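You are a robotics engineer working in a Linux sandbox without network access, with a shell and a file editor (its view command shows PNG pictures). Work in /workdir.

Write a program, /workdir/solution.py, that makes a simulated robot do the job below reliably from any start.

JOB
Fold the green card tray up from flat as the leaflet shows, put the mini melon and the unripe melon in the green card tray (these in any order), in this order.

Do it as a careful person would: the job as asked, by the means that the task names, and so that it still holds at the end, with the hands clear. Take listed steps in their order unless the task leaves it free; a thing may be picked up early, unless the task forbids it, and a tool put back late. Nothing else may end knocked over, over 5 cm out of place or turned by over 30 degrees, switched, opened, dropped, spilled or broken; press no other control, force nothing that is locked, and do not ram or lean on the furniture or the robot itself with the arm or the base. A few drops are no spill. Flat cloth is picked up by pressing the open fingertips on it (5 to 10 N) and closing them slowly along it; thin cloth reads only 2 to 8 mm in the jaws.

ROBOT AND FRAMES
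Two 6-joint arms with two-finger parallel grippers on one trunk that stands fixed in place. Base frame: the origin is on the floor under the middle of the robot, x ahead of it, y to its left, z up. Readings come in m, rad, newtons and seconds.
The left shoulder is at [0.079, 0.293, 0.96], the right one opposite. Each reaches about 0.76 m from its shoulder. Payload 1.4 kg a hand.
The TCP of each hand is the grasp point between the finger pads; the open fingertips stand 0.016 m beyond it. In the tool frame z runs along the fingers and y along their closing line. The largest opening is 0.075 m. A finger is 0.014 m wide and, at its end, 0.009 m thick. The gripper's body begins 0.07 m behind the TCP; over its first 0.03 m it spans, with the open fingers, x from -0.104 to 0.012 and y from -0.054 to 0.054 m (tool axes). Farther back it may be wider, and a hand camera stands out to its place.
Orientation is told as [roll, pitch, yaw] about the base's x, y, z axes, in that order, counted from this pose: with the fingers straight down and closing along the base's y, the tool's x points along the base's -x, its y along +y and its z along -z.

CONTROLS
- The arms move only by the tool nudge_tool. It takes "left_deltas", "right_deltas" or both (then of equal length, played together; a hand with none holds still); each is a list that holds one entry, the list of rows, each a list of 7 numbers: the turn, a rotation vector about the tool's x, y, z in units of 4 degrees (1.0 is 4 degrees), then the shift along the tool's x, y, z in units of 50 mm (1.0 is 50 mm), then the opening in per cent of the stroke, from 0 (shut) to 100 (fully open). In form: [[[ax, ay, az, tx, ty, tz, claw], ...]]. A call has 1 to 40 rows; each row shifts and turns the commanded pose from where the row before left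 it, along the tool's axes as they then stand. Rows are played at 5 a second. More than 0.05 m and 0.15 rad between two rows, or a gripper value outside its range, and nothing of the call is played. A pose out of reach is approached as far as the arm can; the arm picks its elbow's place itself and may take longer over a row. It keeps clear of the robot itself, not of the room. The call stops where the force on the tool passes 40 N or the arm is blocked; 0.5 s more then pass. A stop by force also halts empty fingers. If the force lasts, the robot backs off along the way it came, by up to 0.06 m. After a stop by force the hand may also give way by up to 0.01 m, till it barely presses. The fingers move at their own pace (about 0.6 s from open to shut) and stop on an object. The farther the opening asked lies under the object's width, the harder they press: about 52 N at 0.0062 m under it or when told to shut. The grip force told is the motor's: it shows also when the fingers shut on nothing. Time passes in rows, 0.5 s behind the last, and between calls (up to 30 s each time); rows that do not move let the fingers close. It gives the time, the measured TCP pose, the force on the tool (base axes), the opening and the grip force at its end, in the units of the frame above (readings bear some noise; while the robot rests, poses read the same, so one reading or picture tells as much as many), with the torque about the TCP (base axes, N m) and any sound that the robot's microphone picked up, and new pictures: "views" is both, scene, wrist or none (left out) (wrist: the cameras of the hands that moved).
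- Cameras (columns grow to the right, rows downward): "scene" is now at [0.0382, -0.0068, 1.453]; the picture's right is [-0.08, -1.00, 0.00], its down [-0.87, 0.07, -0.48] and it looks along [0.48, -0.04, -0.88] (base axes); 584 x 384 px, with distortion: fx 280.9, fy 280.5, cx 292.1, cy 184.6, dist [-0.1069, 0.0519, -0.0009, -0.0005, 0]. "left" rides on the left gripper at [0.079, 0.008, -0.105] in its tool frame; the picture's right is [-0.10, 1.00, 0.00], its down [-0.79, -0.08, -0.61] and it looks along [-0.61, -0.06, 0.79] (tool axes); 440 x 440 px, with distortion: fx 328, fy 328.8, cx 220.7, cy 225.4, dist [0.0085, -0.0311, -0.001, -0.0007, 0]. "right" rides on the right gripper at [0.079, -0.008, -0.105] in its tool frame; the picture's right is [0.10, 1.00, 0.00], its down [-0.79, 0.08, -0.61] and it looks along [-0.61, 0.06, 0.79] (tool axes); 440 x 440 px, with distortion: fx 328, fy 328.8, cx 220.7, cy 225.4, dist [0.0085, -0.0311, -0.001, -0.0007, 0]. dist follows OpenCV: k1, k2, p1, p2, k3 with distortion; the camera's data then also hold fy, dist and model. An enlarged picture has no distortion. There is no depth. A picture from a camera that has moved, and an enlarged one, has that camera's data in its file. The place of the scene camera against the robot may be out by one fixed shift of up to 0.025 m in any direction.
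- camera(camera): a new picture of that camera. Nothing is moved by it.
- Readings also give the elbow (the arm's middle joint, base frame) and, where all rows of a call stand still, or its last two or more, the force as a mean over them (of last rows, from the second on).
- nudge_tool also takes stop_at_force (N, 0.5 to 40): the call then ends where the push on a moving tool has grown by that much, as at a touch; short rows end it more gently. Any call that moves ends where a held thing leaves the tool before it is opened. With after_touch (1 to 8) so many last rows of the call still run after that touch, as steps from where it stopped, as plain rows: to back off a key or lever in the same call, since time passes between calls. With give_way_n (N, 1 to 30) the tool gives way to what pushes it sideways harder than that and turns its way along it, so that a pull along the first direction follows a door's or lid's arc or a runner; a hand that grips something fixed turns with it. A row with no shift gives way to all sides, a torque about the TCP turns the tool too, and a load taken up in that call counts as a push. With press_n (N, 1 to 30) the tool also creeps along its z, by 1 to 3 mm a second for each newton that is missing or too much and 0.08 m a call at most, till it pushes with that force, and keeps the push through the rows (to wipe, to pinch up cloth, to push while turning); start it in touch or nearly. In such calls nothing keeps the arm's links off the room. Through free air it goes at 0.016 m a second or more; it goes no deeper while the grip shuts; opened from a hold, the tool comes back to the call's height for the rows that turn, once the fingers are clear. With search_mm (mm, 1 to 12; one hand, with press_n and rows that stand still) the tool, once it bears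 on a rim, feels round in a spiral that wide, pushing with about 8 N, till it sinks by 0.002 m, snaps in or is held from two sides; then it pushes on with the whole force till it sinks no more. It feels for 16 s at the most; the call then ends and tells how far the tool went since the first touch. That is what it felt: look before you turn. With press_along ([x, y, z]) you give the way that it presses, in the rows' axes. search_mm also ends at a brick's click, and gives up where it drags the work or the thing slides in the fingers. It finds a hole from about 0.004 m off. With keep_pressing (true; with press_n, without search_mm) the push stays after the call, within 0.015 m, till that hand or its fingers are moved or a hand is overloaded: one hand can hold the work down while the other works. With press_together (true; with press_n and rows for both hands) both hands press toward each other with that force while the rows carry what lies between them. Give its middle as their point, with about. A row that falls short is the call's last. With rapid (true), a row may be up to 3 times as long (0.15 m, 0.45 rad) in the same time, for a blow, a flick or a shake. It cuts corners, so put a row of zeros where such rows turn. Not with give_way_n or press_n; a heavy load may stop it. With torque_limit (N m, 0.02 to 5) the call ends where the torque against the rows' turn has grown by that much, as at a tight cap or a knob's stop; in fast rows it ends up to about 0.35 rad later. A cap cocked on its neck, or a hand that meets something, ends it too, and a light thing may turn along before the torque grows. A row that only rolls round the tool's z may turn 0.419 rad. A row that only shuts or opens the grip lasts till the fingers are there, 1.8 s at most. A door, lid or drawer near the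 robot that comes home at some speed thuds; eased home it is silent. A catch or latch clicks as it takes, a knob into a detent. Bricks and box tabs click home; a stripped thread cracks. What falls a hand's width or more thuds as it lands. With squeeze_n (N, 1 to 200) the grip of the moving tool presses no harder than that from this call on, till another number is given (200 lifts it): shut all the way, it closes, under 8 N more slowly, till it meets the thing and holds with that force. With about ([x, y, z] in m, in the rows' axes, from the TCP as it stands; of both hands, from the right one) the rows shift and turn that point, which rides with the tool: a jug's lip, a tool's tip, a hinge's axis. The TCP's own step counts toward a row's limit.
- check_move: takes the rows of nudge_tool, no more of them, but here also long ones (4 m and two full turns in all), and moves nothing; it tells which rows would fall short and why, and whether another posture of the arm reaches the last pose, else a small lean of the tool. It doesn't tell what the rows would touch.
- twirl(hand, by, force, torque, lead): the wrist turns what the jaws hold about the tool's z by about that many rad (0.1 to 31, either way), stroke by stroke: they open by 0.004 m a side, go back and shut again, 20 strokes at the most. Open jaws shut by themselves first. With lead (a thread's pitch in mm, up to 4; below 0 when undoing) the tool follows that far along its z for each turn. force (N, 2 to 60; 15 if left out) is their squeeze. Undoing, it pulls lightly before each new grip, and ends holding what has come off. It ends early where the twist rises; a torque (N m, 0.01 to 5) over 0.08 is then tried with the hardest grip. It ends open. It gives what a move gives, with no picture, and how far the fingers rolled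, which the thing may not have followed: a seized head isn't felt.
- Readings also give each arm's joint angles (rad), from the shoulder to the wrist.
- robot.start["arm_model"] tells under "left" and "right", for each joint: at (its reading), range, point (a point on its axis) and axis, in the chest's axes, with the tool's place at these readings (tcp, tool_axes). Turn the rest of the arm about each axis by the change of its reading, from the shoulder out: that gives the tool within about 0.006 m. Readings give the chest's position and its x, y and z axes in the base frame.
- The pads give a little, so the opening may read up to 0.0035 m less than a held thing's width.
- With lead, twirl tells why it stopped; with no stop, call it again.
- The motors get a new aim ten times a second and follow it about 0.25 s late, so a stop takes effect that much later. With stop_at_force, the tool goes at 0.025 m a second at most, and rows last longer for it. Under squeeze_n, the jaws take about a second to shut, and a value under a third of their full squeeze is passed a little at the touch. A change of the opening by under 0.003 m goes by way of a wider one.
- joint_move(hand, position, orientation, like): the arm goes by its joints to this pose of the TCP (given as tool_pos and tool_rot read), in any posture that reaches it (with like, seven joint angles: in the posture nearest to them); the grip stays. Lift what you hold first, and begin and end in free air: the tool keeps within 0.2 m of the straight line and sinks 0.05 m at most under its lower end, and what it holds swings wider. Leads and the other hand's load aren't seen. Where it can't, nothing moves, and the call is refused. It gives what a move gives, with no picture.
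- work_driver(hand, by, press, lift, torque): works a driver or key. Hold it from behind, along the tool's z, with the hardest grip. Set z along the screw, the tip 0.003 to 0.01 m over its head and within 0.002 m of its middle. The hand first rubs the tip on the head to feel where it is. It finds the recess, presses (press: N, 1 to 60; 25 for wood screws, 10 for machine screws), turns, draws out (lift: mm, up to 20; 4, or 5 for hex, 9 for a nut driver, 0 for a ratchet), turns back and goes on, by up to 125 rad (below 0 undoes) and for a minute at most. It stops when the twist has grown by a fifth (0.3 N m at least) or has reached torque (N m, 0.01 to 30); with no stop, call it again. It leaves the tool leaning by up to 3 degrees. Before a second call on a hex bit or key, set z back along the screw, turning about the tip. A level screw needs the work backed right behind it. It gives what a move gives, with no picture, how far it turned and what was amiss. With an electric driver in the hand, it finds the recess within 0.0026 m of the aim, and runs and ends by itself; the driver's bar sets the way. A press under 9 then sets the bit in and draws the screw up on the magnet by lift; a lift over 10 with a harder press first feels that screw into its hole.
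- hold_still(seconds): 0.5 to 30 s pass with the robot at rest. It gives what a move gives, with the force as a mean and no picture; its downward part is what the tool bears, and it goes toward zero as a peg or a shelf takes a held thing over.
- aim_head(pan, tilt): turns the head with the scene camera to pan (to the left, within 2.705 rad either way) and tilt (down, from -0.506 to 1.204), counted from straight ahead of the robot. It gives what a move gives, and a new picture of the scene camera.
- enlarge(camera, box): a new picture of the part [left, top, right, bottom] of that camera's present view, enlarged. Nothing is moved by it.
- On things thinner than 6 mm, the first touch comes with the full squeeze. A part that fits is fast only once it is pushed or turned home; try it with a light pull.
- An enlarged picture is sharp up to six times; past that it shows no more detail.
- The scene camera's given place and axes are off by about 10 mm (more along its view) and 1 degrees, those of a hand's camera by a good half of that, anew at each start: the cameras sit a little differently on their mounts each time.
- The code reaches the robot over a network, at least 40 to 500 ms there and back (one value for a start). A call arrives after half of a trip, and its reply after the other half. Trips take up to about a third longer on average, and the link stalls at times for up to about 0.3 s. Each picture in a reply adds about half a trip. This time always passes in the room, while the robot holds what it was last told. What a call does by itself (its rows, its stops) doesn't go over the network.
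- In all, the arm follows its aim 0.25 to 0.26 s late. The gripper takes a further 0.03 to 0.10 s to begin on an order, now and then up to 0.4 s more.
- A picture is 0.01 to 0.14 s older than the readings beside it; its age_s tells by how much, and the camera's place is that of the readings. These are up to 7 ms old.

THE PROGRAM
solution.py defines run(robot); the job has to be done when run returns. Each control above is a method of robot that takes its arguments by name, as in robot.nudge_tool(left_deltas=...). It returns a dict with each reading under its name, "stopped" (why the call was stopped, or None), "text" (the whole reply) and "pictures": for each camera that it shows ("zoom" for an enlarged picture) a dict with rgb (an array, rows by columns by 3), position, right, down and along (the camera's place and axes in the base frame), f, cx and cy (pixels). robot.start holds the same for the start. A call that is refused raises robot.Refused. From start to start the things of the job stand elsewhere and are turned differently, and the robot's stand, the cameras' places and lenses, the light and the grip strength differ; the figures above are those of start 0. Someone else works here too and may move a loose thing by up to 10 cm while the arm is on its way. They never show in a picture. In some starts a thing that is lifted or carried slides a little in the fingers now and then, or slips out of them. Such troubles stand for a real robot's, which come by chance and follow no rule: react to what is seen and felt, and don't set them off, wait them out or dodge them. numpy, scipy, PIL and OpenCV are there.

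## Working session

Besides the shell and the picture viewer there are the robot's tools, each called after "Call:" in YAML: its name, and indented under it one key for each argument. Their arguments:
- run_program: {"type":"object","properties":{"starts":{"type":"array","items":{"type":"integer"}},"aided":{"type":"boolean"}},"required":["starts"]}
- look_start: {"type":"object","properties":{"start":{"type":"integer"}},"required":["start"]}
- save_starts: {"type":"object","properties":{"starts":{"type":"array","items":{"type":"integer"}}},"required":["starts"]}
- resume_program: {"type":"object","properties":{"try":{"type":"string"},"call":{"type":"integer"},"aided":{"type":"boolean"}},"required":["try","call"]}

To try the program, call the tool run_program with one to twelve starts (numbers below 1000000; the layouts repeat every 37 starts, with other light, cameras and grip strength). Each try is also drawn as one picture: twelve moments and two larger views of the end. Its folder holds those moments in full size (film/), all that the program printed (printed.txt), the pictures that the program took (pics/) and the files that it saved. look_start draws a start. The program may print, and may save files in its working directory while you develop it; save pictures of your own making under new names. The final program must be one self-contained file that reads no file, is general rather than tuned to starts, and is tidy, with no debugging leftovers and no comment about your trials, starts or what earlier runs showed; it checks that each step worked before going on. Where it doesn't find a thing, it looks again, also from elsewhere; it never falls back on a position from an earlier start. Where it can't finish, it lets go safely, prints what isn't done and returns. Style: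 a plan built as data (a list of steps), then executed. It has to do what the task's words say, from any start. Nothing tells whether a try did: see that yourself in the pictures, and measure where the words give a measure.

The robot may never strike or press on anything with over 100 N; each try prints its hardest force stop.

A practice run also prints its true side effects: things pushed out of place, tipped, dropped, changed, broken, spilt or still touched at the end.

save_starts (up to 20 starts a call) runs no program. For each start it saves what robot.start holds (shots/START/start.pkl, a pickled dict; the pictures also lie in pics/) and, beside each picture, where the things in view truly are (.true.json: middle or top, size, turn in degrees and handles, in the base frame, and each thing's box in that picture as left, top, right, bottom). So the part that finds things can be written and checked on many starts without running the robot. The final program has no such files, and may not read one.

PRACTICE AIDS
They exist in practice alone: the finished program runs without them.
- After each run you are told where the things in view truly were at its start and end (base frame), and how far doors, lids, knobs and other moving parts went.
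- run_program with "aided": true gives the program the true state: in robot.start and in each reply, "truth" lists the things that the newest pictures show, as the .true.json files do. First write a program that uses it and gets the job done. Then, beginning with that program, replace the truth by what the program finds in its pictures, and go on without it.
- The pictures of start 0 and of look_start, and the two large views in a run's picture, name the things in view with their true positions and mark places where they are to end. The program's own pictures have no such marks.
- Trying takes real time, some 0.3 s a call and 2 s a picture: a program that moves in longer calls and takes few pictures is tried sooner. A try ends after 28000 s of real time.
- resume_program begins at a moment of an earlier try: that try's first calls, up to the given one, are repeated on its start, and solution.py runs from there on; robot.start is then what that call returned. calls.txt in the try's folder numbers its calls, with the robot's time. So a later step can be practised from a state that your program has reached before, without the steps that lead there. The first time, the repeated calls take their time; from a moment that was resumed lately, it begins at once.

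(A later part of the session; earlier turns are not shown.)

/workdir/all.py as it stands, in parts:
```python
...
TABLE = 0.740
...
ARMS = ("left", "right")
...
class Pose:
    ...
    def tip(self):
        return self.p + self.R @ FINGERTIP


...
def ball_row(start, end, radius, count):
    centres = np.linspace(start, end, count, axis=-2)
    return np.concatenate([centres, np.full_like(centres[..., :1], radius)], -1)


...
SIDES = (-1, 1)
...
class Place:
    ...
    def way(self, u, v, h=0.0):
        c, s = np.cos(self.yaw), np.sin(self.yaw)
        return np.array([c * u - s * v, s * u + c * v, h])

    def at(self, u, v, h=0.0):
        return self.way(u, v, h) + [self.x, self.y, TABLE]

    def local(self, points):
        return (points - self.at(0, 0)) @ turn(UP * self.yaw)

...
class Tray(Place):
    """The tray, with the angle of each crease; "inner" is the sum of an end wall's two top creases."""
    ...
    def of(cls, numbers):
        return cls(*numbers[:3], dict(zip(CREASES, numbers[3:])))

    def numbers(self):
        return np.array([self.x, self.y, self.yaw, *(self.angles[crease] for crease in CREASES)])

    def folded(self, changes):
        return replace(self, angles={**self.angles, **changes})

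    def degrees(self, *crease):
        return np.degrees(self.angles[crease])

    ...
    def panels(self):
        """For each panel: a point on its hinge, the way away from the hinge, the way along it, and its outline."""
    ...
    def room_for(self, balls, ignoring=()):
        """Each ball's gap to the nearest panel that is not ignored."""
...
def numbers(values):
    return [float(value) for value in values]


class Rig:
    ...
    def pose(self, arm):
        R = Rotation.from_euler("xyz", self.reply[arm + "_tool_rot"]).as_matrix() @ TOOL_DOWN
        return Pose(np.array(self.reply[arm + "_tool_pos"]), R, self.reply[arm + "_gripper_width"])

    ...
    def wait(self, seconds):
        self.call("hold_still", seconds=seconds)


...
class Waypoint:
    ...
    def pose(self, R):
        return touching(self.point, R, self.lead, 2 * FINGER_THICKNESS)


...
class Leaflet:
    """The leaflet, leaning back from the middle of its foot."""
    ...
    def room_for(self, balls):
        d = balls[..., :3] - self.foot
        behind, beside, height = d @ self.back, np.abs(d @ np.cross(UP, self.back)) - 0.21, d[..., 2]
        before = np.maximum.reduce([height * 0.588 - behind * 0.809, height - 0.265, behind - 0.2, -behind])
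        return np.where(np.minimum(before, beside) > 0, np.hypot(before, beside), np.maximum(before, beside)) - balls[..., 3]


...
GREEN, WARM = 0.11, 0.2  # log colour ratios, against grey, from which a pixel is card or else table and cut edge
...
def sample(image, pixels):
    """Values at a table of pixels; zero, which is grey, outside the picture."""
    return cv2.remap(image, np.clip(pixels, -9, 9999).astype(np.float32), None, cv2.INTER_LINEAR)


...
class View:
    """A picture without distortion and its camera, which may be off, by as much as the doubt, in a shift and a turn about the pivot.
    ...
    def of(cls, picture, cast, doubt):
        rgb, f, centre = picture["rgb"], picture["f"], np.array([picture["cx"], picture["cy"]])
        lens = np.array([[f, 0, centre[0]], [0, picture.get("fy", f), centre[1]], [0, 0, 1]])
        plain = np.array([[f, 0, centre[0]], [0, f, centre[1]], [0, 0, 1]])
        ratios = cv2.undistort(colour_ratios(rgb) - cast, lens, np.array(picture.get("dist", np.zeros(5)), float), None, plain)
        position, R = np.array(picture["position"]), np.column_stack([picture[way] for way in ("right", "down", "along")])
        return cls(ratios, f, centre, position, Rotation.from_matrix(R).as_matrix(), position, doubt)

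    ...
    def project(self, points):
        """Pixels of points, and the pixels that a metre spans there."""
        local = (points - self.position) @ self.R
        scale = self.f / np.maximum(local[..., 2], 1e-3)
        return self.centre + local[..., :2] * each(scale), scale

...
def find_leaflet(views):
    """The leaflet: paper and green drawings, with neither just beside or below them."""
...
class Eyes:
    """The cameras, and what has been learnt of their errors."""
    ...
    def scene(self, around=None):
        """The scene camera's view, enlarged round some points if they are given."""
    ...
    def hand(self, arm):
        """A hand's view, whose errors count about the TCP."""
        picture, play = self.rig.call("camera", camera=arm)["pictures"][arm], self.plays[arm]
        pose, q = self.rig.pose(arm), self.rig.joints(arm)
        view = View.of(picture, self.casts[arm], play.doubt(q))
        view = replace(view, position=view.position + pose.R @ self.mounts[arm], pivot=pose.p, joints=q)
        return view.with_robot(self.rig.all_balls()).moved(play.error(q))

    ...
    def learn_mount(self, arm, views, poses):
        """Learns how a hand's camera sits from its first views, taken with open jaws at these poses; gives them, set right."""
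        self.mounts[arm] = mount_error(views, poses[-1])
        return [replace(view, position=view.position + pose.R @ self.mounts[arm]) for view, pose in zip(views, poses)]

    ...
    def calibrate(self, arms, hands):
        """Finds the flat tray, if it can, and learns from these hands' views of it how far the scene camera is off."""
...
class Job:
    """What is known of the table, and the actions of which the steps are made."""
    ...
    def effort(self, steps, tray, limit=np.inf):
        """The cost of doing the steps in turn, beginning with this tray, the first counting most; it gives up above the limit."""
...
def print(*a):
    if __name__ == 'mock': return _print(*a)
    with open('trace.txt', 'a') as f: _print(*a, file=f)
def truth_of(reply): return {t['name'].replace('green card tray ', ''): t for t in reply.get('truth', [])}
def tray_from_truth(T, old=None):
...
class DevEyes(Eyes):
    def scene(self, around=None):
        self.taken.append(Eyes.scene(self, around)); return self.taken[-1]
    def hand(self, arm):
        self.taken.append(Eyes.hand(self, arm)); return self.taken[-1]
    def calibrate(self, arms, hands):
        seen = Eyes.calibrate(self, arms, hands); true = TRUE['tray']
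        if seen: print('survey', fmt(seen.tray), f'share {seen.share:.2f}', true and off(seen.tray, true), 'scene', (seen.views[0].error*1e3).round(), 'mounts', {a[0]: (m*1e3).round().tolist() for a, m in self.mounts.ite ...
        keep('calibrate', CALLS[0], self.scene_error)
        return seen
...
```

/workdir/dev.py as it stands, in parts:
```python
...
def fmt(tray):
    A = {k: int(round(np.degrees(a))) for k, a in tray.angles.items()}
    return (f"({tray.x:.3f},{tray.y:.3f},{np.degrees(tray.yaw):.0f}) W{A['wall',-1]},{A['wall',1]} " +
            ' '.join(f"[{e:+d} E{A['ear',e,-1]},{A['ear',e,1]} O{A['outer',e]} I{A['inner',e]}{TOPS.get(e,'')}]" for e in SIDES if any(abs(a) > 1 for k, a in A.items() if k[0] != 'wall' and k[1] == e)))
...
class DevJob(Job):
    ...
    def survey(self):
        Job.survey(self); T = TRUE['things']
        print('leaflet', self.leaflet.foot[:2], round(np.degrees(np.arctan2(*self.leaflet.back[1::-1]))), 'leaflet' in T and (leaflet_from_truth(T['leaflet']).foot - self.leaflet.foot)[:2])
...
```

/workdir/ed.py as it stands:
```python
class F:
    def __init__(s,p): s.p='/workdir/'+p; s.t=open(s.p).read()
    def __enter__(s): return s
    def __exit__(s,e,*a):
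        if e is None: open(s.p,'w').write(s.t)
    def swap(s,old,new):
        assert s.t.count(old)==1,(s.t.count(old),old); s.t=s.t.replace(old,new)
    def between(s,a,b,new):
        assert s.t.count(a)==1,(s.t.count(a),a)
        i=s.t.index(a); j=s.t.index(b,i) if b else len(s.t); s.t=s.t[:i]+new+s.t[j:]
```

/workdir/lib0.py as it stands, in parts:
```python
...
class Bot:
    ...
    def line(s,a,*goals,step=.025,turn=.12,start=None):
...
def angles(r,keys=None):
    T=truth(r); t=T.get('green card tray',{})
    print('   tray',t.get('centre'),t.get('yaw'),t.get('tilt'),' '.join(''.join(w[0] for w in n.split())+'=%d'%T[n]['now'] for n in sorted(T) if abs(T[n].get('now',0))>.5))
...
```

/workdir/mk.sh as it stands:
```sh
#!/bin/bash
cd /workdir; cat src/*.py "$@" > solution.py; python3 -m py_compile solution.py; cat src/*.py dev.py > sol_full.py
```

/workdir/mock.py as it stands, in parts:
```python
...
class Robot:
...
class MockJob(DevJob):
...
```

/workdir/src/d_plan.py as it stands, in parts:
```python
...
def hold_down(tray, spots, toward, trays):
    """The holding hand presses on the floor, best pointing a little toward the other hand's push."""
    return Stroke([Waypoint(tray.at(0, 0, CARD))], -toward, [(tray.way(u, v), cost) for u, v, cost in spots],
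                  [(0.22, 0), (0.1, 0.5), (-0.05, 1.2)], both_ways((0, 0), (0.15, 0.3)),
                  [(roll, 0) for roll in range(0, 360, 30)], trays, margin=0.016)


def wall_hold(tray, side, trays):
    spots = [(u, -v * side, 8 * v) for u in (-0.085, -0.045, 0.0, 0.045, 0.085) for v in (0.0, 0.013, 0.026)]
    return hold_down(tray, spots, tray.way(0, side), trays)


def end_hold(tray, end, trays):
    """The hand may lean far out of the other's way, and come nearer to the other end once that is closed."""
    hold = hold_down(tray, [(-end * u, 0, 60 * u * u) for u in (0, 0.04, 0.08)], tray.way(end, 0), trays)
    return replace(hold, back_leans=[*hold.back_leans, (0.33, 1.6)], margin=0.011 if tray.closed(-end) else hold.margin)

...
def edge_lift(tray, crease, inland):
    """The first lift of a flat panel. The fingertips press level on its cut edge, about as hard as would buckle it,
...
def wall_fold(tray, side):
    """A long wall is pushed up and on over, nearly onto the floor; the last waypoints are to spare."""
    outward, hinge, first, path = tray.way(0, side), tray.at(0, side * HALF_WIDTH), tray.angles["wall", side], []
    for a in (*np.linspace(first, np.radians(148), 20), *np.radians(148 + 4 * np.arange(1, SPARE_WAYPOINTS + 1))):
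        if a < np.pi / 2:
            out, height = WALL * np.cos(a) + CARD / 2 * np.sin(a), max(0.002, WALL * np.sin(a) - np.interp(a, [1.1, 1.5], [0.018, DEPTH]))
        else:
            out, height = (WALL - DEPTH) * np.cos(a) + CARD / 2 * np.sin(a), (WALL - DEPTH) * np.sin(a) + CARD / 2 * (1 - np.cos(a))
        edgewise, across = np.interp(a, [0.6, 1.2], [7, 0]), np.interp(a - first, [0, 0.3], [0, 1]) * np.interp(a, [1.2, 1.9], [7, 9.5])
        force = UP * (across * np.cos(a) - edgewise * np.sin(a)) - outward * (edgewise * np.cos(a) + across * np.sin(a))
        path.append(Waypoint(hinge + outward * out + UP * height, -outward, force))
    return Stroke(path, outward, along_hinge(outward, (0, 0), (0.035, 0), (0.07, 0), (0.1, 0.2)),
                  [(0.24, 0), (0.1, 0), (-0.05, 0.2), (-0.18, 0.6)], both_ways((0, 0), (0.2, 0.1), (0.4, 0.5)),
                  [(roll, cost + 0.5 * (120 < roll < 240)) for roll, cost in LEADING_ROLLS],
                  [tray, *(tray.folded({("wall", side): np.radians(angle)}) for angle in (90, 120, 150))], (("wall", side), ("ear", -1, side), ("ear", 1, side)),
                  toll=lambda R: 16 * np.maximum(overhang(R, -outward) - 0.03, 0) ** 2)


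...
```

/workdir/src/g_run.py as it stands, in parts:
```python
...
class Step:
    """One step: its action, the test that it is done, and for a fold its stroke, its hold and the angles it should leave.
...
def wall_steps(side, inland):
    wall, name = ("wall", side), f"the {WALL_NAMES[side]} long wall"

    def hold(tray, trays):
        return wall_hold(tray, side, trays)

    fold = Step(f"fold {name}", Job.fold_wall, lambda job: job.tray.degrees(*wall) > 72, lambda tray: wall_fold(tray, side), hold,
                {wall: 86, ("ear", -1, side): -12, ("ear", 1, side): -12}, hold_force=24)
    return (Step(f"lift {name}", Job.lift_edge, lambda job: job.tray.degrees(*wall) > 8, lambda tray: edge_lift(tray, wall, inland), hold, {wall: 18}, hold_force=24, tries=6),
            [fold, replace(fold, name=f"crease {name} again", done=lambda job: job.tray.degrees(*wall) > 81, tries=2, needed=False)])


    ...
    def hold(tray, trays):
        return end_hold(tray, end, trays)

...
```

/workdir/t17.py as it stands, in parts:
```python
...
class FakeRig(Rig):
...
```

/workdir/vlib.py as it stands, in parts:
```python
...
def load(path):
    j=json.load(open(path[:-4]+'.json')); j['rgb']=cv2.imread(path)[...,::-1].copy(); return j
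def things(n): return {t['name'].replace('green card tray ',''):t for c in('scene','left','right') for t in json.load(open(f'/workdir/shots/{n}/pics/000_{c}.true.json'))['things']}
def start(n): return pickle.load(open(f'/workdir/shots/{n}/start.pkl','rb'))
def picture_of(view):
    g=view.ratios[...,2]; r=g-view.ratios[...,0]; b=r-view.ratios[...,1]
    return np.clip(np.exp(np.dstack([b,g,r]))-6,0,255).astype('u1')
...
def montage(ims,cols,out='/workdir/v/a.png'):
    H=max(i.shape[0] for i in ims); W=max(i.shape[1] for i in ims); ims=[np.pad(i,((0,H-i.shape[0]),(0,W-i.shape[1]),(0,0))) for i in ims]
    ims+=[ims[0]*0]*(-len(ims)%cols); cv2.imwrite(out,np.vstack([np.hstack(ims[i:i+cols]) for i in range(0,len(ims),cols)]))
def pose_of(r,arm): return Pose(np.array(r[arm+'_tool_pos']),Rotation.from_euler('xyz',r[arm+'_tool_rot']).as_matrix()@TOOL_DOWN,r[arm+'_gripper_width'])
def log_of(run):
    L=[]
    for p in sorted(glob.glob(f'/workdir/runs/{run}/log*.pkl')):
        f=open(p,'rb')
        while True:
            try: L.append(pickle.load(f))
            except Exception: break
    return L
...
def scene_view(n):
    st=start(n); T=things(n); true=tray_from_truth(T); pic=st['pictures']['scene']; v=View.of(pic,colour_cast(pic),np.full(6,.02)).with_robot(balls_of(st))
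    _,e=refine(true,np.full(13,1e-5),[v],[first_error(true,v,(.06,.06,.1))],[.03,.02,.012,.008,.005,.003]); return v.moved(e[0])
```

```bash
cd /workdir && cat > t36.py <<'E'
from vlib import *
import re
slant=ball_row((-0.02, 0.0075, -0.018), (-0.09, 0.0135, -0.06), 0.012, 15); slant=np.vstack([slant,slant*[1,-1,1,1]])
for d in sorted(glob.glob('runs/05[14]_start*')):
    run=d[5:]; L=log_of(run); est=None; true=None; out=[]
    for it in L:
        if it[0]=='sight': est=Tray.of(it[9]); errs=dict(zip(it[4],it[10][1:]))
        if it[0]=='call':
            r=it[4]
            if it[5] and (T:=truth_of(r)) and (true or 'green card tray' in T): true=tray_from_truth(T,true)
            if it[2]=='hold_still' and true and est:
                side=max(SIDES,key=lambda s:true.angles['wall',s])
                if true.degrees('wall',side)<105: continue
                t=replace(est,angles=true.angles)
                arm=min(ARMS,key=lambda a:pose_of(r,a).tip[2]); P=pose_of(r,arm)
                b=np.column_stack([P.p+slant[:,:3]@P.R.T,slant[:,3]])
                A=np.arange(90,true.degrees('wall',side)+1,2)
                g=np.array([t.folded({('wall',side):np.radians(a)}).room_for(b,[n for n in t.panels() if n not in (('wall',side),('ear',1,side),('ear',-1,side))]) for a in A])
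                i,j=np.unravel_index(g.argmin(),g.shape); o=t.way(0,side)
                if g.min()<.02: print(run[:3],run[9:],'nf'[side>0],f"W{true.degrees('wall',side):.0f} gap {g.min()*1e3:.0f} at {A[i]:.0f} ball {j%15} slant-out {-P.R[:,0]@o:.2f} lean {P.R[:,2]@o:.2f} v {t.local(P.tip)[1]*side*1e3:.0f} h {t.local(P.tip)[2]*1e3:.0f}")
E
python3 t36.py | sort -k4,4 | head -70
```

```text
051 38 f W107 gap 14 at 108 ball 12 slant-out 0.85 lean 0.19 v -31 h 5
051 38 f W111 gap 12 at 112 ball 11 slant-out 0.85 lean 0.20 v -29 h 5
051 38 f W111 gap 14 at 110 ball 12 slant-out 0.85 lean 0.20 v -30 h 5
051 38 f W112 gap 13 at 112 ball 11 slant-out 0.85 lean 0.20 v -30 h 5
054 88 f W133 gap 4 at 132 ball 7 slant-out 0.86 lean 0.19 v -27 h 0
051 43 f W134 gap 8 at 132 ball 7 slant-out 0.86 lean 0.19 v -29 h 6
051 43 f W136 gap 5 at 132 ball 6 slant-out 0.84 lean 0.19 v -24 h 6
051 43 f W136 gap 6 at 130 ball 7 slant-out 0.83 lean 0.19 v -24 h 6
054 88 f W136 gap 4 at 130 ball 8 slant-out 0.84 lean 0.20 v -28 h -0
054 69 f W138 gap 5 at 132 ball 7 slant-out 0.85 lean 0.20 v -26 h 2
054 69 f W138 gap 6 at 132 ball 7 slant-out 0.85 lean 0.20 v -27 h 2
051 56 f W144 gap 9 at 132 ball 7 slant-out 0.85 lean 0.21 v -30 h 3
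054 64 f W145 gap 9 at 136 ball 5 slant-out 0.84 lean 0.22 v -25 h 3
051 50 n W147 gap 6 at 134 ball 6 slant-out 0.98 lean 0.21 v -27 h 2
051 21 f W148 gap 15 at 148 ball 4 slant-out 0.48 lean 0.21 v -27 h 1
051 41 f W148 gap 9 at 136 ball 5 slant-out 0.84 lean 0.21 v -26 h 4
051 45 f W148 gap 9 at 134 ball 6 slant-out 0.84 lean 0.21 v -27 h 2
054 46 f W148 gap 6 at 134 ball 6 slant-out 0.84 lean 0.21 v -25 h 1
054 59 f W148 gap 2 at 130 ball 8 slant-out 0.85 lean 0.20 v -26 h -2
054 72 f W148 gap 9 at 134 ball 6 slant-out 0.84 lean 0.20 v -28 h 2
054 79 n W148 gap 15 at 148 ball 4 slant-out 0.47 lean 0.22 v -25 h -0
051 51 f W149 gap 9 at 150 ball 14 slant-out 0.51 lean 0.20 v -29 h 1
054 39 f W149 gap 2 at 130 ball 8 slant-out 0.85 lean 0.19 v -27 h -2
054 74 f W149 gap 13 at 148 ball 4 slant-out 0.48 lean 0.21 v -24 h -1
051 48 f W150 gap 8 at 136 ball 5 slant-out 0.84 lean 0.21 v -24 h 4
051 43 n W151 gap 9 at 150 ball 0 slant-out -0.51 lean 0.22 v 3 h -0
051 73 f W156 gap 11 at 156 ball 14 slant-out 0.49 lean 0.20 v -28 h 1
051 73 n W160 gap 8 at 136 ball 6 slant-out 0.84 lean 0.21 v -27 h 0
```

```bash
cd /workdir && python3 - <<'E'
from ed import F
with F('src/d_plan.py') as f:
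    f.swap('''def wall_hold(tray, side, trays):
    spots = [(u, -v * side, 8 * v) for u in (-0.085, -0.045, 0.0, 0.045, 0.085) for v in (0.0, 0.013, 0.026)]
    return hold_down(tray, spots, tray.way(0, side), trays)
''','''def wall_hold(tray, side, trays):
    spots = [(u, -v * side, 8 * v) for u in (-0.085, -0.045, 0.0, 0.045, 0.085) for v in (0.0, 0.013, 0.026)]
    return hold_down(tray, spots, tray.way(0, side), trays)


def fold_hold(tray, side, trays):
    """The fingers' slanted side is kept out of the way of the wall as it comes over."""
    return replace(wall_hold(tray, side, trays), toll=lambda R: 9 * np.maximum(R[..., 0] @ tray.way(0, -side) - 0.52, 0))
''')
    f.swap("for angle in (90, 120, 150))]","for angle in (90, 112, 132, 150))]")
with F('src/g_run.py') as f:
    f.swap('''    def hold(tray, trays):
        return wall_hold(tray, side, trays)

    fold = Step(f"fold {name}", Job.fold_wall, lambda job: job.tray.degrees(*wall) > 72, lambda tray: wall_fold(tray, side), hold,
                {wall: 86, ("ear", -1, side): -12, ("ear", 1, side): -12}, hold_force=24)
    return (Step(f"lift {name}", Job.lift_edge, lambda job: job.tray.degrees(*wall) > 8, lambda tray: edge_lift(tray, wall, inland), hold, {wall: 18}, hold_force=24, tries=6),
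            [fold, replace(fold, name=f"crease {name} again", done=lambda job: job.tray.degrees(*wall) > 81, tries=2, needed=False)])
''','''    lift = Step(f"lift {name}", Job.lift_edge, lambda job: job.tray.degrees(*wall) > 8, lambda tray: edge_lift(tray, wall, inland),
                lambda tray, trays: wall_hold(tray, side, trays), {wall: 18}, hold_force=24, tries=6)
    fold = Step(f"fold {name}", Job.fold_wall, lambda job: job.tray.degrees(*wall) > 72, lambda tray: wall_fold(tray, side),
                lambda tray, trays: fold_hold(tray, side, trays), {wall: 86, ("ear", -1, side): -12, ("ear", 1, side): -12}, hold_force=24)
    return lift, [fold, replace(fold, name=f"crease {name} again", done=lambda job: job.tray.degrees(*wall) > 81, tries=2, needed=False)]
''')
    f.swap('''WALL_NAMES[side]} long wall"

    lift''','''WALL_NAMES[side]} long wall"
    lift''')
E
./mk.sh dev.py; cat > t37.py <<'E'
import sys; A=sys.argv[1:]; sys.argv=['mock.py']; exec(open('mock.py').read().split("if __name__")[0])
def row(N):
    R=Robot(N); job=MockJob(R)
    with contextlib.redirect_stdout(io.StringIO()): job.survey()
    (ln, fn), (lf, ff) = (wall_steps(side, job.inland) for side in SIDES); fn,ff=fn[0],ff[0]
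    t=job.tray; c=lambda st,t: job.effort([st],t)**.5
    W=lambda t,n,f: t.folded({('wall',-1):np.radians(n),('wall',1):np.radians(f)})
    return f"{N} {fmt(t)[:18]} lf {c(lf,t):.1f} ff {c(ff,W(t,0,15)):.1f} | ln {c(ln,W(t,0,15)):.1f} fn {c(fn,W(t,18,15)):.1f} ff' {c(ff,W(t,88,15)):.1f} | ln' {c(ln,W(t,0,88)):.1f} fn' {c(fn,W(t,18,88)):.1f}"
from multiprocessing import Pool
for l in Pool(2).imap(row,[int(a) for a in A] or range(37)): print(l,flush=True)
E
time python3 t37.py
```

```text
0 (0.282,0.058,-44)  lf 2.9 ff 2.0 | ln 7.0 fn 7.0 ff' 7.0 | ln' 7.0 fn' 7.0
1 (0.430,0.161,-91)  lf 1.4 ff 5.7 | ln 6.7 fn 3.9 ff' 7.0 | ln' 7.0 fn' 7.0
2 (0.429,0.118,-56)  lf 2.8 ff 2.7 | ln 4.0 fn 1.9 ff' 4.4 | ln' 7.0 fn' 7.0
3 (0.418,0.214,-51)  lf 4.5 ff 4.3 | ln 2.7 fn 1.9 ff' 7.0 | ln' 6.6 fn' 7.0
4 (0.295,0.093,-48)  lf 2.5 ff 1.9 | ln 7.0 fn 7.0 ff' 7.0 | ln' 7.0 fn' 7.0
5 (0.314,0.112,-33)  lf 1.3 ff 2.7 | ln 7.0 fn 7.0 ff' 7.0 | ln' 7.0 fn' 7.0
6 (0.481,0.207,-82)  lf 3.4 ff 7.0 | ln 7.0 fn 1.8 ff' 7.0 | ln' 7.0 fn' 3.5
7 (0.395,0.134,-67)  lf 2.1 ff 2.7 | ln 4.4 fn 2.4 ff' 3.9 | ln' 7.0 fn' 7.0
8 (0.504,0.197,-97)  lf 7.0 ff 7.0 | ln 7.0 fn 4.4 ff' 7.0 | ln' 7.0 fn' 4.9
9 (0.438,0.131,-44)  lf 2.1 ff 2.0 | ln 3.9 fn 2.0 ff' 3.9 | ln' 7.0 fn' 7.0
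10 (0.463,0.218,-101) lf 2.9 ff 7.0 | ln 7.0 fn 5.9 ff' 7.0 | ln' 7.0 fn' 7.0
11 (0.393,0.092,-30)  lf 1.2 ff 1.9 | ln 2.6 fn 2.0 ff' 3.2 | ln' 4.3 fn' 4.5
12 (0.329,0.086,-38)  lf 1.4 ff 1.9 | ln 7.0 fn 7.0 ff' 7.0 | ln' 7.0 fn' 7.0
13 (0.297,0.147,-58)  lf 2.1 ff 5.8 | ln 7.0 fn 7.0 ff' 7.0 | ln' 7.0 fn' 7.0
14 (0.303,0.242,-56)  lf 2.2 ff 5.9 | ln 7.0 fn 7.0 ff' 7.0 | ln' 7.0 fn' 7.0
15 (0.472,0.010,-48)  lf 2.6 ff 2.8 | ln 4.0 fn 2.1 ff' 4.7 | ln' 7.0 fn' 7.0
16 (0.316,0.059,-63)  lf 1.5 ff 2.0 | ln 7.0 fn 7.0 ff' 7.0 | ln' 7.0 fn' 7.0
17 (0.363,0.018,-58)  lf 1.3 ff 2.0 | ln 4.1 fn 2.1 ff' 3.6 | ln' 7.0 fn' 6.2
18 (0.357,0.153,-55)  lf 1.2 ff 2.0 | ln 7.0 fn 7.0 ff' 3.8 | ln' 7.0 fn' 7.0
19 (0.516,0.258,-112) lf 7.0 ff 7.0 | ln 7.0 fn 7.0 ff' 7.0 | ln' 7.0 fn' 7.0
20 (0.383,0.185,-40)  lf 1.9 ff 4.0 | ln 2.2 fn 2.0 ff' 6.1 | ln' 4.4 fn' 7.0
21 (0.410,0.066,-60)  lf 1.7 ff 3.3 | ln 4.1 fn 1.9 ff' 5.6 | ln' 7.0 fn' 7.0
22 (0.344,0.055,-61)  lf 1.3 ff 2.0 | ln 7.0 fn 7.0 ff' 4.7 | ln' 7.0 fn' 7.0
23 (0.335,0.077,-44)  lf 2.3 ff 1.9 | ln 7.0 fn 7.0 ff' 7.0 | ln' 7.0 fn' 7.0
24 (0.369,0.105,-47)  lf 2.4 ff 5.1 | ln 7.0 fn 7.0 ff' 7.0 | ln' 7.0 fn' 7.0
25 (0.274,0.144,-77)  lf 7.0 ff 6.3 | ln 7.0 fn 7.0 ff' 7.0 | ln' 7.0 fn' 7.0
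26 (0.473,0.189,-79)  lf 2.3 ff 7.0 | ln 7.0 fn 1.9 ff' 7.0 | ln' 7.0 fn' 3.3
27 (0.359,0.165,-20)  lf 0.8 ff 2.3 | ln 7.0 fn 7.0 ff' 7.0 | ln' 7.0 fn' 7.0
28 (0.430,0.000,-40)  lf 2.1 ff 1.9 | ln 3.8 fn 2.0 ff' 3.3 | ln' 5.9 fn' 7.0
29 (0.408,0.117,-32)  lf 1.5 ff 1.9 | ln 3.8 fn 2.0 ff' 3.5 | ln' 4.6 fn' 5.1
30 (0.322,0.105,-34)  lf 1.4 ff 1.9 | ln 7.0 fn 7.0 ff' 7.0 | ln' 7.0 fn' 7.0
31 (0.354,0.090,-59)  lf 1.3 ff 5.4 | ln 4.1 fn 2.4 ff' 7.0 | ln' 7.0 fn' 7.0
32 (0.462,0.202,-105) lf 3.6 ff 7.0 | ln 7.0 fn 6.4 ff' 7.0 | ln' 7.0 fn' 7.0
33 (0.295,0.147,-30)  lf 1.5 ff 2.0 | ln 7.0 fn 7.0 ff' 7.0 | ln' 7.0 fn' 7.0
34 (0.355,0.251,-13)  lf 1.5 ff 4.4 | ln 7.0 fn 7.0 ff' 7.0 | ln' 7.0 fn' 7.0
35 (0.451,-0.001,-31) lf 1.4 ff 2.3 | ln 3.6 fn 2.0 ff' 4.2 | ln' 5.4 fn' 6.2
36 (0.311,0.123,-60)  lf 1.5 ff 2.2 | ln 7.0 fn 7.0 ff' 7.0 | ln' 7.0 fn' 7.0
real	1m13.086s
user	1m52.258s
sys	0m6.670s
```

```bash
cd /workdir && cat > t38.py <<'E'
from vlib import *
ims=[]
for n in map(int,sys.argv[1:]):
    v=scene_view(n); im=picture_of(v); s=420
    X,Y=np.meshgrid(np.arange(1.0,0.1,-1/s),np.arange(0.65,-0.5,-1/s),indexing='ij')
    px=v.project(np.dstack([X,Y,np.full_like(X,TABLE)]))[0].astype('f4')
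    o=cv2.remap(im,px,None,cv2.INTER_LINEAR)
    for x in np.arange(.2,1,.1): cv2.line(o,(0,int((1-x)*s)),(8,int((1-x)*s)),(255,255,255)); cv2.putText(o,f'{x:.1f}',(9,int((1-x)*s)+4),0,.35,(255,255,255))
    for y in np.arange(-.4,.65,.2): cv2.putText(o,f'{y:.1f}',(int((.65-y)*s)-8,372),0,.35,(255,255,255))
    cv2.putText(o,str(n),(40,16),0,.6,(0,255,255),2); ims.append(o)
montage(ims,3)
E
python3 t38.py 1 6 8 10 19 26 32 13 25
```

```text
(no output)
```

View /workdir/v/a.png

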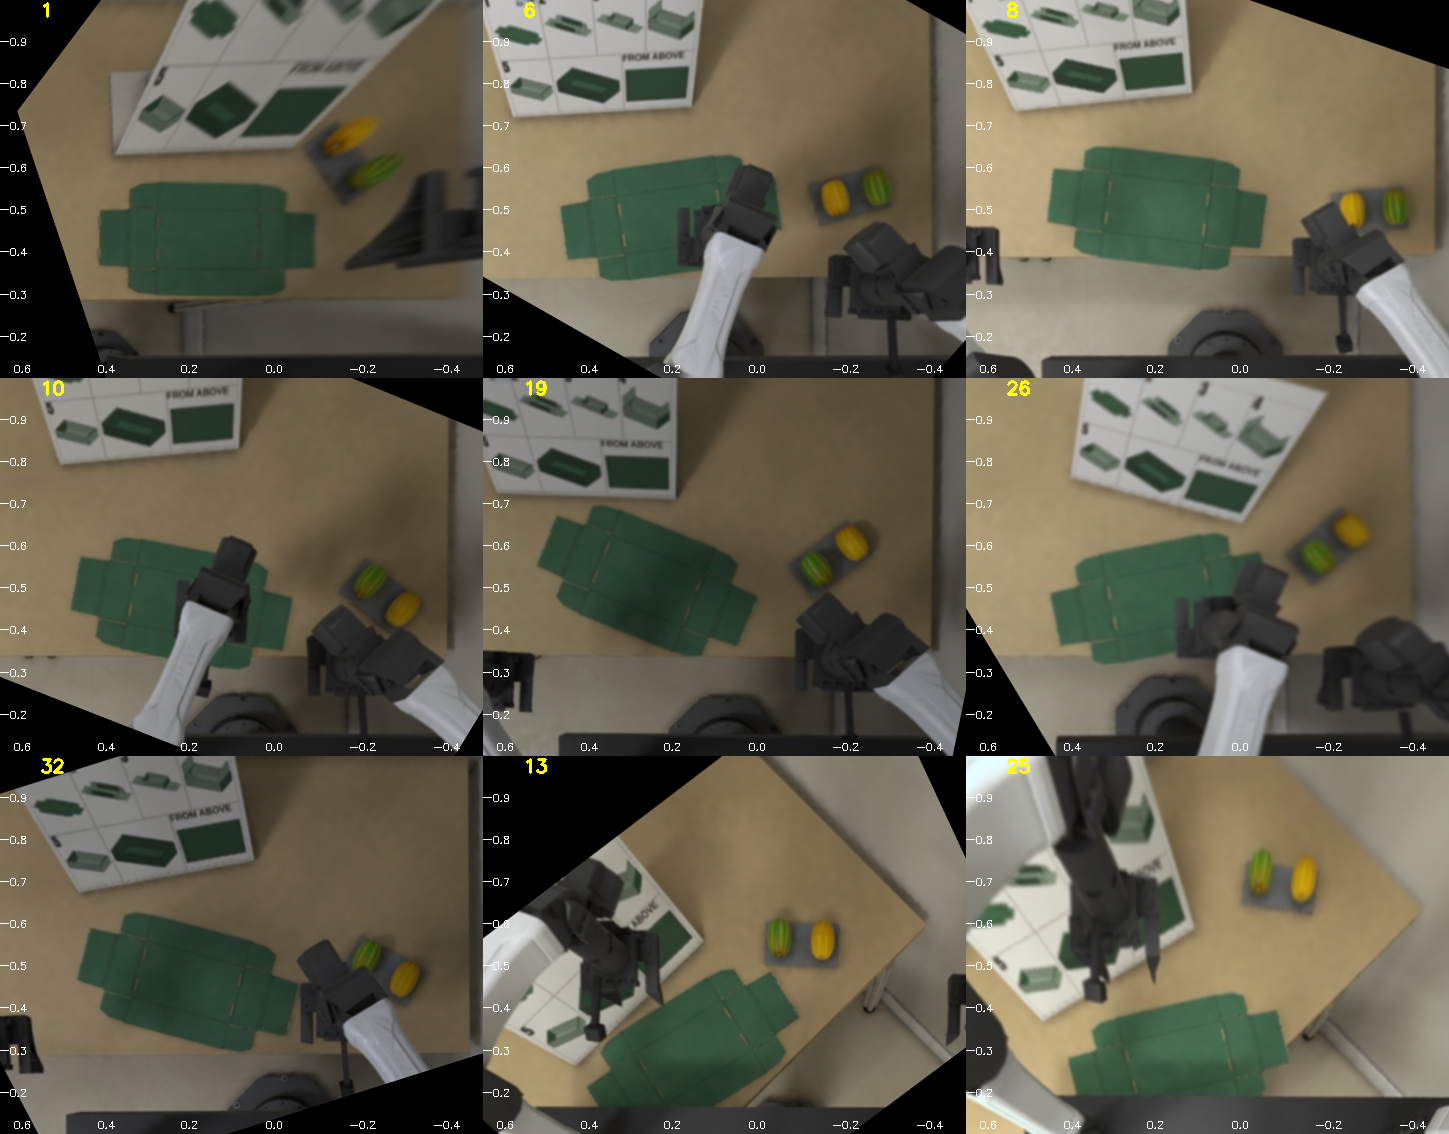

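```bash
cd /workdir && cat t17.py; sed -n 300,372p src/e_see.py
```

```text
"""replay logged pictures through the real Eyes: t17.py RUN_startN ... ; prints looks that end off the truth"""
import os; os.environ['OMP_NUM_THREADS']=os.environ['OPENBLAS_NUM_THREADS']='1'
from vlib import *
cv2.setNumThreads(1)
class FakeRobot: pass
class FakeRig(Rig):
    def __init__(s,L):
        st=next(it for it in L if it[0]=='start'); s.casts=st[2]; s.calls={it[1]:it for it in L if it[0]=='call'}
        s.robot=FakeRobot(); N=s.N
        s.robot.start=start(N) if os.path.exists(f'/workdir/shots/{N}/start.pkl') else None
        if s.robot.start is None:
            first=lambda c: decode(next(it for it in L if it[0]=='call' and it[2]=='camera' and it[3]['camera']==c)[5])
            s.robot.start={**st[1],'pictures':{c:first(c) for c in('scene','left','right')}}
        s.reply=st[1]; s.span=[]
    def call(s,control,camera,**k):
        want=[n for n in s.span if s.calls[n][2]==control and s.calls[n][3]['camera']==camera] or [n for n in s.span if s.calls[n][3].get('camera')==camera]
        n=want[-1] if control=='enlarge' or camera=='scene' else want[0]
        s.reply={**s.calls[n][4],'pictures':{'zoom' if control=='enlarge' else camera:decode(s.calls[n][5])}}; return s.reply
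def replay(run,each_look=None):
    L=log_of(run); FakeRig.N=int(run.split('start')[1]); rig=FakeRig(L); eyes=Eyes(rig); eyes.casts=rig.casts; out=[]
    last=next(it for it in L if it[0]=='calibrate')[1]; pics=[n for n in range(1,last+1) if rig.calls[n][5]]
    arms=[];hands=[]
    for arm in ARMS:
        V=[];P=[]
        for n in pics:
            if rig.calls[n][3]['camera']==arm: rig.span=[n]; V.append(eyes.hand(arm)); P.append(rig.pose(arm))
        for v in eyes.learn_mount(arm,V[-3:],P[-3:]): arms.append(arm); hands.append(v)
    rig.span=pics; seen=eyes.calibrate(arms,hands)
    out.append(f'{run} survey {fmt(seen.tray)} {seen.share:.2f}'); prev=seen.tray
    looks=[it for it in L if it[0]=='sight']; bad=0; bias=None
    for it in looks:
        _,first,last,guess,arms,creases,search,serr,mounts,got,errs,share,true=it
        rig.span=[n for n in range(first,last+1) if rig.calls[n][5]]
        g=Tray.of(guess); s=eyes.sight(g,arms,creases,search)
        if each_look: each_look(it,s)
        T=Tray.of(got if true is None else true); d=np.degrees(s.tray.numbers()-T.numbers())[3:]
        if np.abs(d).max()>6 or s.share<.65: bad+=1; out.append(f"   {first} {creases[:1]} s{s.share:.2f} {off(s.tray,T)} | {fmt(T)[18:]}")
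    out.append(f'   {bad} of {len(looks)}'); return out
if __name__=='__main__':
    from multiprocessing import Pool
    for out in Pool(2).imap(replay,sys.argv[1:]): print('\n'.join(out),flush=True)
    @property
    def sure(self):
        return self.share > 0.7 and (self.borne > 0.55 * self.due - 8).all()


def fit_tray(tray, creases, views, errors):
    """Fits the tray to the views, beginning with these errors of theirs; the creases named may be anywhere in their range."""
    def doubt(free):
        return np.array([0.015, 0.015, 0.08] + [0.2 if crease in free else 0.03 for crease in CREASES])

    def moved(errors):
        return [view.moved(error) for view, error in zip(views, errors)]

    groups = [[crease, ("inner", crease[1])] if crease[0] == "outer" else [crease] for crease in creases if crease[0] != "inner"]
    reaches = (0.018, 0.014, 0.01, 0.007, 0.005)
    fitted, found = refine(tray, doubt(()), views, errors, reaches)
    for _ in range(3):
        before = fitted.numbers()
        for group in groups:
            fitted = scan_creases(fitted, group, moved(found))
        if np.abs(fitted.numbers() - before).max() < 0.1:
            break
        fitted, found = refine(replace(tray, angles=fitted.angles), doubt(creases), views, errors, reaches)
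    fitted, found = refine(fitted, doubt(creases), views, found, (0.006, 0.004, 0.003))
    return Sighting(fitted, moved(found), *np.transpose([agreement(fitted, [view]) for view in moved(found)]))


def find_leaflet(views):
    """The leaflet: paper and green drawings, with neither just beside or below them."""
    grid = np.array(list(product(np.arange(-0.255, 0.26, 0.03), np.arange(-0.045, 0.33, 0.03))))
    inside = (np.abs(grid[:, 0]) < 0.21) & (grid[:, 1] > 0)
    points = np.column_stack([np.where(grid[:, 1] > 0, 0.588, 1) * grid[:, 1], grid[:, 0], 0.809 * np.maximum(grid[:, 1], 0)])
    maps = []
    for view in views:
        greenness, warmth, brightness = np.moveaxis(view.ratios, -1, 0)
        table = (greenness < 0) & (warmth > 1.5 * WARM)
        paper = (warmth < WARM / 2) & (brightness > np.median(brightness[table]) - 0.1)
        drawn = cv2.dilate(np.uint8((greenness > GREEN) & (cv2.blur(np.float32(paper), (31, 31)) > 0.15)), np.ones((5, 5))) > 0
        maps.append((view, np.float32(np.where(drawn, 1.5, 0.5 * paper * ~view.robot - table))))
    (x, y, yaw), _ = best_placing(points, np.where(inside, 1.0, -1.0), maps, (0.55, 0.1, 0), (0.35, 0.55, 1.6))
    return Leaflet(np.array([x, y, TABLE]), heading(yaw))


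def fruit_map(view):
    greenness, warmth, _ = np.moveaxis(view.ratios, -1, 0)
    return cv2.morphologyEx(np.float32(greenness + warmth > 0.75), cv2.MORPH_OPEN, np.ones((3, 3)))


def unripe_map(view, fruit):
    """The part of the fruit that is the unripe melon: all that its green patches span, for its stripes and ends are yellow."""
    size = 2 * int(0.15 * np.sqrt(fruit.sum())) + 1
    green = (cv2.blur((view.ratios[..., 0] + 0.08) * fruit, (size, size)) > 0) & (fruit > 0)
    count, blobs = cv2.connectedComponents(np.uint8(fruit))
    spanned = np.zeros(fruit.shape, np.uint8)
    for blob in (blobs == label for label in range(1, count)):
        if green[blob].mean() > 0.08:
            hull = cv2.fillConvexPoly(np.zeros_like(spanned), cv2.convexHull(cv2.findNonZero(np.uint8(green & blob))), 1)
            spanned |= blob if hull[blob].mean() > 0.8 else hull
    return spanned > 0


def find_melons(view):
    """The melons that a view shows, by name, each with the share of its outline that is seen."""
    fruit = fruit_map(view)
    green = unripe_map(view, fruit)
    blind = np.pad(view.robot[6:-6, 6:-6], 6, constant_values=True)
    found = {}
    for name, kind, glow in zip(MELONS, (~green, green), (0.0, -1.2)):
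        outlines, _ = cv2.findContours(np.uint8(kind & (fruit > 0)), cv2.RETR_EXTERNAL, cv2.CHAIN_APPROX_NONE)
        hidden = blind | (cv2.dilate(fruit * ~kind, np.ones((5, 5))) > 0)
        rims = [outline[~hidden[outline[:, 0, 1], outline[:, 0, 0]], 0] for outline in sorted(outlines, key=cv2.contourArea)[-3:]]
        sights = [fit_melon(view, rim, glow) for rim in rims if len(rim) > 16]
        if sights := [(melon, share) for melon, share in sights if share > 0.45 and (np.abs(melon.centre - [0.55, 0, MELON_HEIGHT]) < [0.5, 0.7, 0.045]).all()]:
```

```bash
cd /workdir && cat > t39.py <<'E'
"""cache survey views -> surveys/RUN.pkl"""
from t17 import *
def one(run):
  try:
    L=log_of(run); FakeRig.N=int(run.split('start')[1]); rig=FakeRig(L); eyes=Eyes(rig); eyes.casts=rig.casts
    last=next(it for it in L if it[0]=='calibrate')[1]; pics=[n for n in range(1,last+1) if rig.calls[n][5]]
    arms=[];hands=[]
    for arm in ARMS:
        V=[];P=[]
        for n in pics:
            if rig.calls[n][3]['camera']==arm: rig.span=[n]; V.append(eyes.hand(arm)); P.append(rig.pose(arm))
        for v in eyes.learn_mount(arm,V[-3:],P[-3:]): arms.append(arm); hands.append(v)
    rig.span=pics; seen=eyes.calibrate(arms,hands); views=[eyes.scene(),*seen.views[1:]]
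    lf=find_leaflet(views)
    pickle.dump(([v.__dict__ for v in views],seen.tray.numbers(),(lf.foot,lf.back)),open(f'surveys/{run}.pkl','wb')); return run
  except Exception as e: return f'{run} {e!r}'
os.makedirs('surveys',exist_ok=True)
from multiprocessing import Pool
runs=[d[5:] for d in sorted(glob.glob('runs/05[0134]_start*'))]
print(*Pool(2).map(one,runs))
E
time python3 t39.py; df -h . | tail -1
```

```text
050_start0 050_start1 050_start11 StopIteration() 050_start16 StopIteration() 050_start2 050_start29 StopIteration() 050_start4 050_start8 StopIteration() 051_start21 051_start37 051_start38 051_start41 051_start42 051_start43 051_start45 051_start48 051_start50 051_start51 051_start56 051_start73 053_start0 053_start11 053_start14 053_start17 053_start18 053_start29 053_start33 053_start34 054_start39 054_start46 054_start47 054_start59 054_start64 054_start69 054_start72 054_start74 054_start75 054_start79 054_start80 054_start88
/dev/vda        252G  5.7G   76G   8% /
real	9m16.546s
user	12m26.595s
sys	4m30.809s
```

```bash
cd /workdir && cat > t40.py <<'E'
import os; os.environ['OMP_NUM_THREADS']=os.environ['OPENBLAS_NUM_THREADS']='1'
from vlib import *
def survey_of(run):
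    V,t,lf=pickle.load(open(f'surveys/{run}.pkl','rb')); return [View(**v) for v in V],Tray.of(t),Leaflet(*lf)
if __name__=='__main__':
  ims=[]
  for run in sys.argv[1:]:
    views,tray,lf=survey_of(run); s=200
    X,Y=np.meshgrid(np.arange(0.9,0.05,-1/s),np.arange(0.6,-0.5,-1/s),indexing='ij'); G3=np.dstack([X,Y,np.full_like(X,TABLE)])
    ring=np.array([tray.at(e*u,v) for e in SIDES for u,v in [(0,.15),(.05,.15),(.1,.15),(.15,.15),(.21,.1),(.24,.1)]])[None]
    for v in views:
        px=v.project(G3)[0]; r=sample(v.ratios,px); ok=sample(np.float32(~v.robot),px)>.99
        w=np.clip(r[...,1]*300,0,255).astype('u1'); o=cv2.applyColorMap(w,cv2.COLORMAP_JET); o[~ok]=0
        ims.append(o)
  montage(ims,7)
E
python3 t40.py 054_start75 054_start47 054_start69 054_start80 054_start88 051_start50
```

```text
(no output)
```

View /workdir/v/a.png

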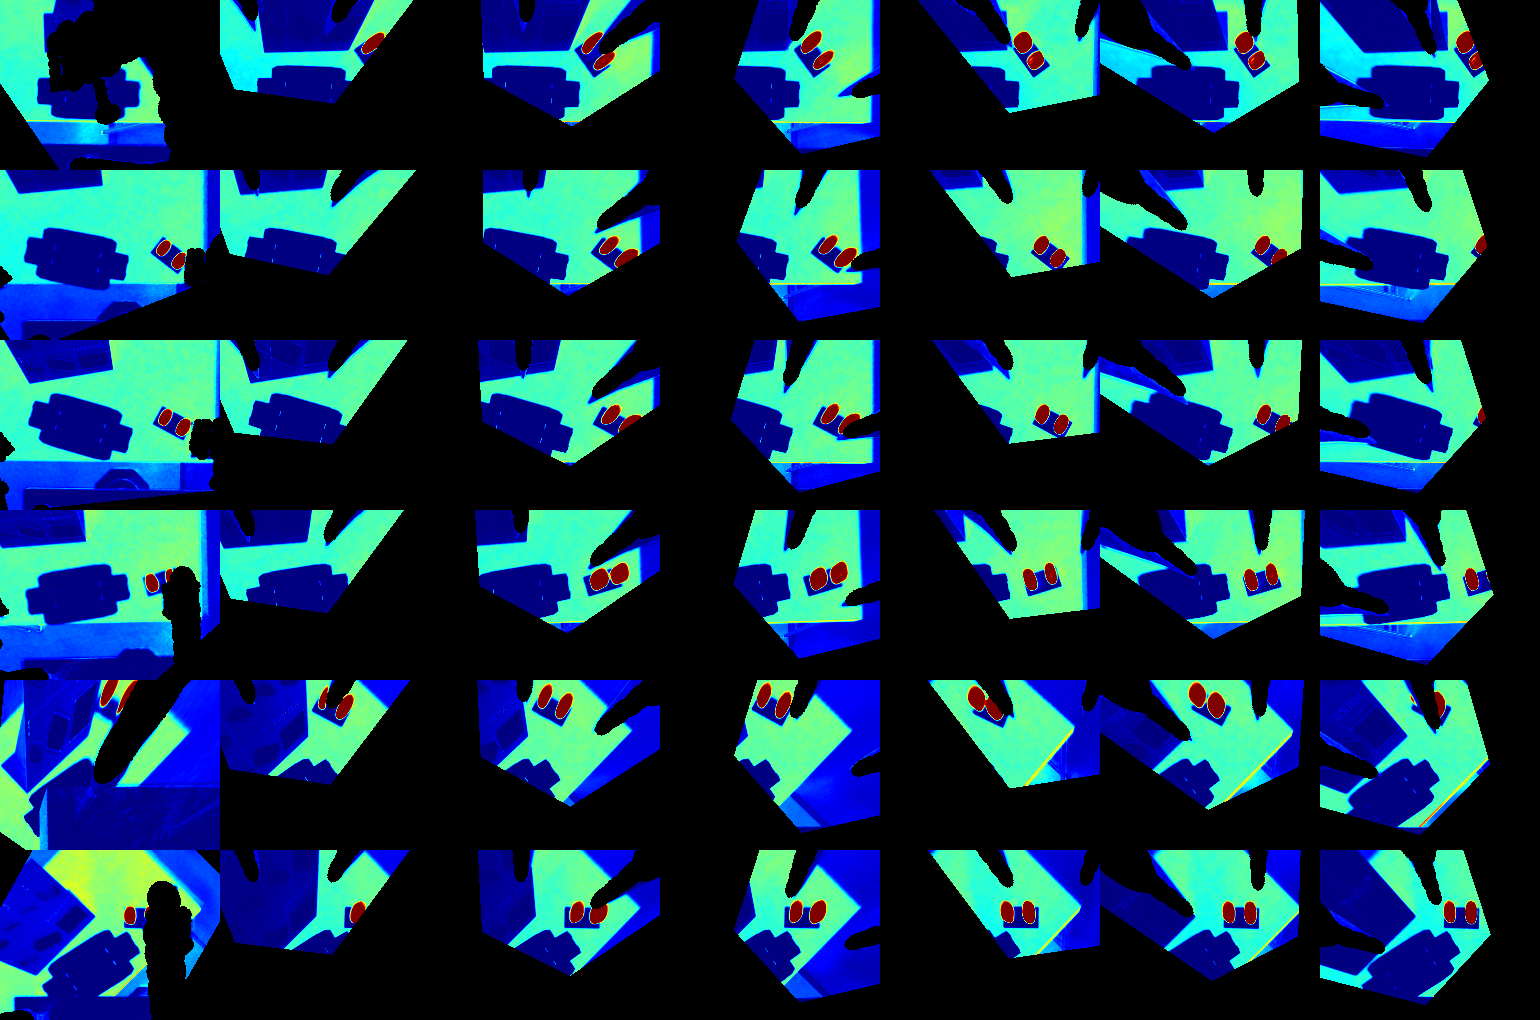

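```bash
cd /workdir && cat > t41.py <<'E'
from t40 import *
def find_table(views):
    """The outline of the table top, as far as it is seen: all between the patches that most views show in its warm colour."""
    grid, votes = np.stack(np.meshgrid(np.arange(0.05, 0.9, 0.005), np.arange(-0.5, 0.6, 0.005), [TABLE]), -1)[:, :, 0], 0
    for view in views:
        pixels = view.project(grid)[0]
        warmth, shown = sample(view.ratios[..., 1], pixels), sample(np.float32(~view.robot), pixels) > 0.99
        usual = np.median(np.append(warmth[shown & (warmth > 1.5 * WARM)], 2 * WARM))
        votes = votes + shown * np.sign(0.3 * usual - np.abs(warmth - usual))
    top = cv2.morphologyEx(np.uint8(votes > 1), cv2.MORPH_OPEN, np.ones((5, 5)))
    return grid[top > 0],votes
ims=[]
for f in sorted(glob.glob('surveys/*.pkl'),key=lambda f:int(f[:-4].split('start')[1])%37):
    run=f[8:-4]; views,tray,lf=survey_of(run); s=230
    X,Y=np.meshgrid(np.arange(0.85,0.05,-1/s),np.arange(0.55,-0.45,-1/s),indexing='ij'); G3=np.dstack([X,Y,np.full_like(X,TABLE)])
    acc=0;n=0
    for v in views:
        px=v.project(G3)[0]; ok=(sample(np.float32(~v.robot),px)>.99)[...,None]; acc=acc+sample(picture_of(v),px)*ok*1.; n=n+ok
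    o=np.uint8(np.clip(acc/np.maximum(n,1)*1.3,0,255)).copy()
    pts,votes=find_table(views); hull=cv2.convexHull(np.float32(pts[:,:2]))[:,0]
    cv2.polylines(o,[np.int32(np.column_stack([(.55-hull[:,1])*s,(.85-hull[:,0])*s]))],True,(0,0,255),1)
    cv2.putText(o,f"{int(run.split('start')[1])%37}",(4,14),0,.5,(0,255,255),1); ims.append(o)
montage(ims,7)
E
time python3 t41.py
```

```text
real	0m22.038s
user	0m3.998s
sys	0m14.227s
```

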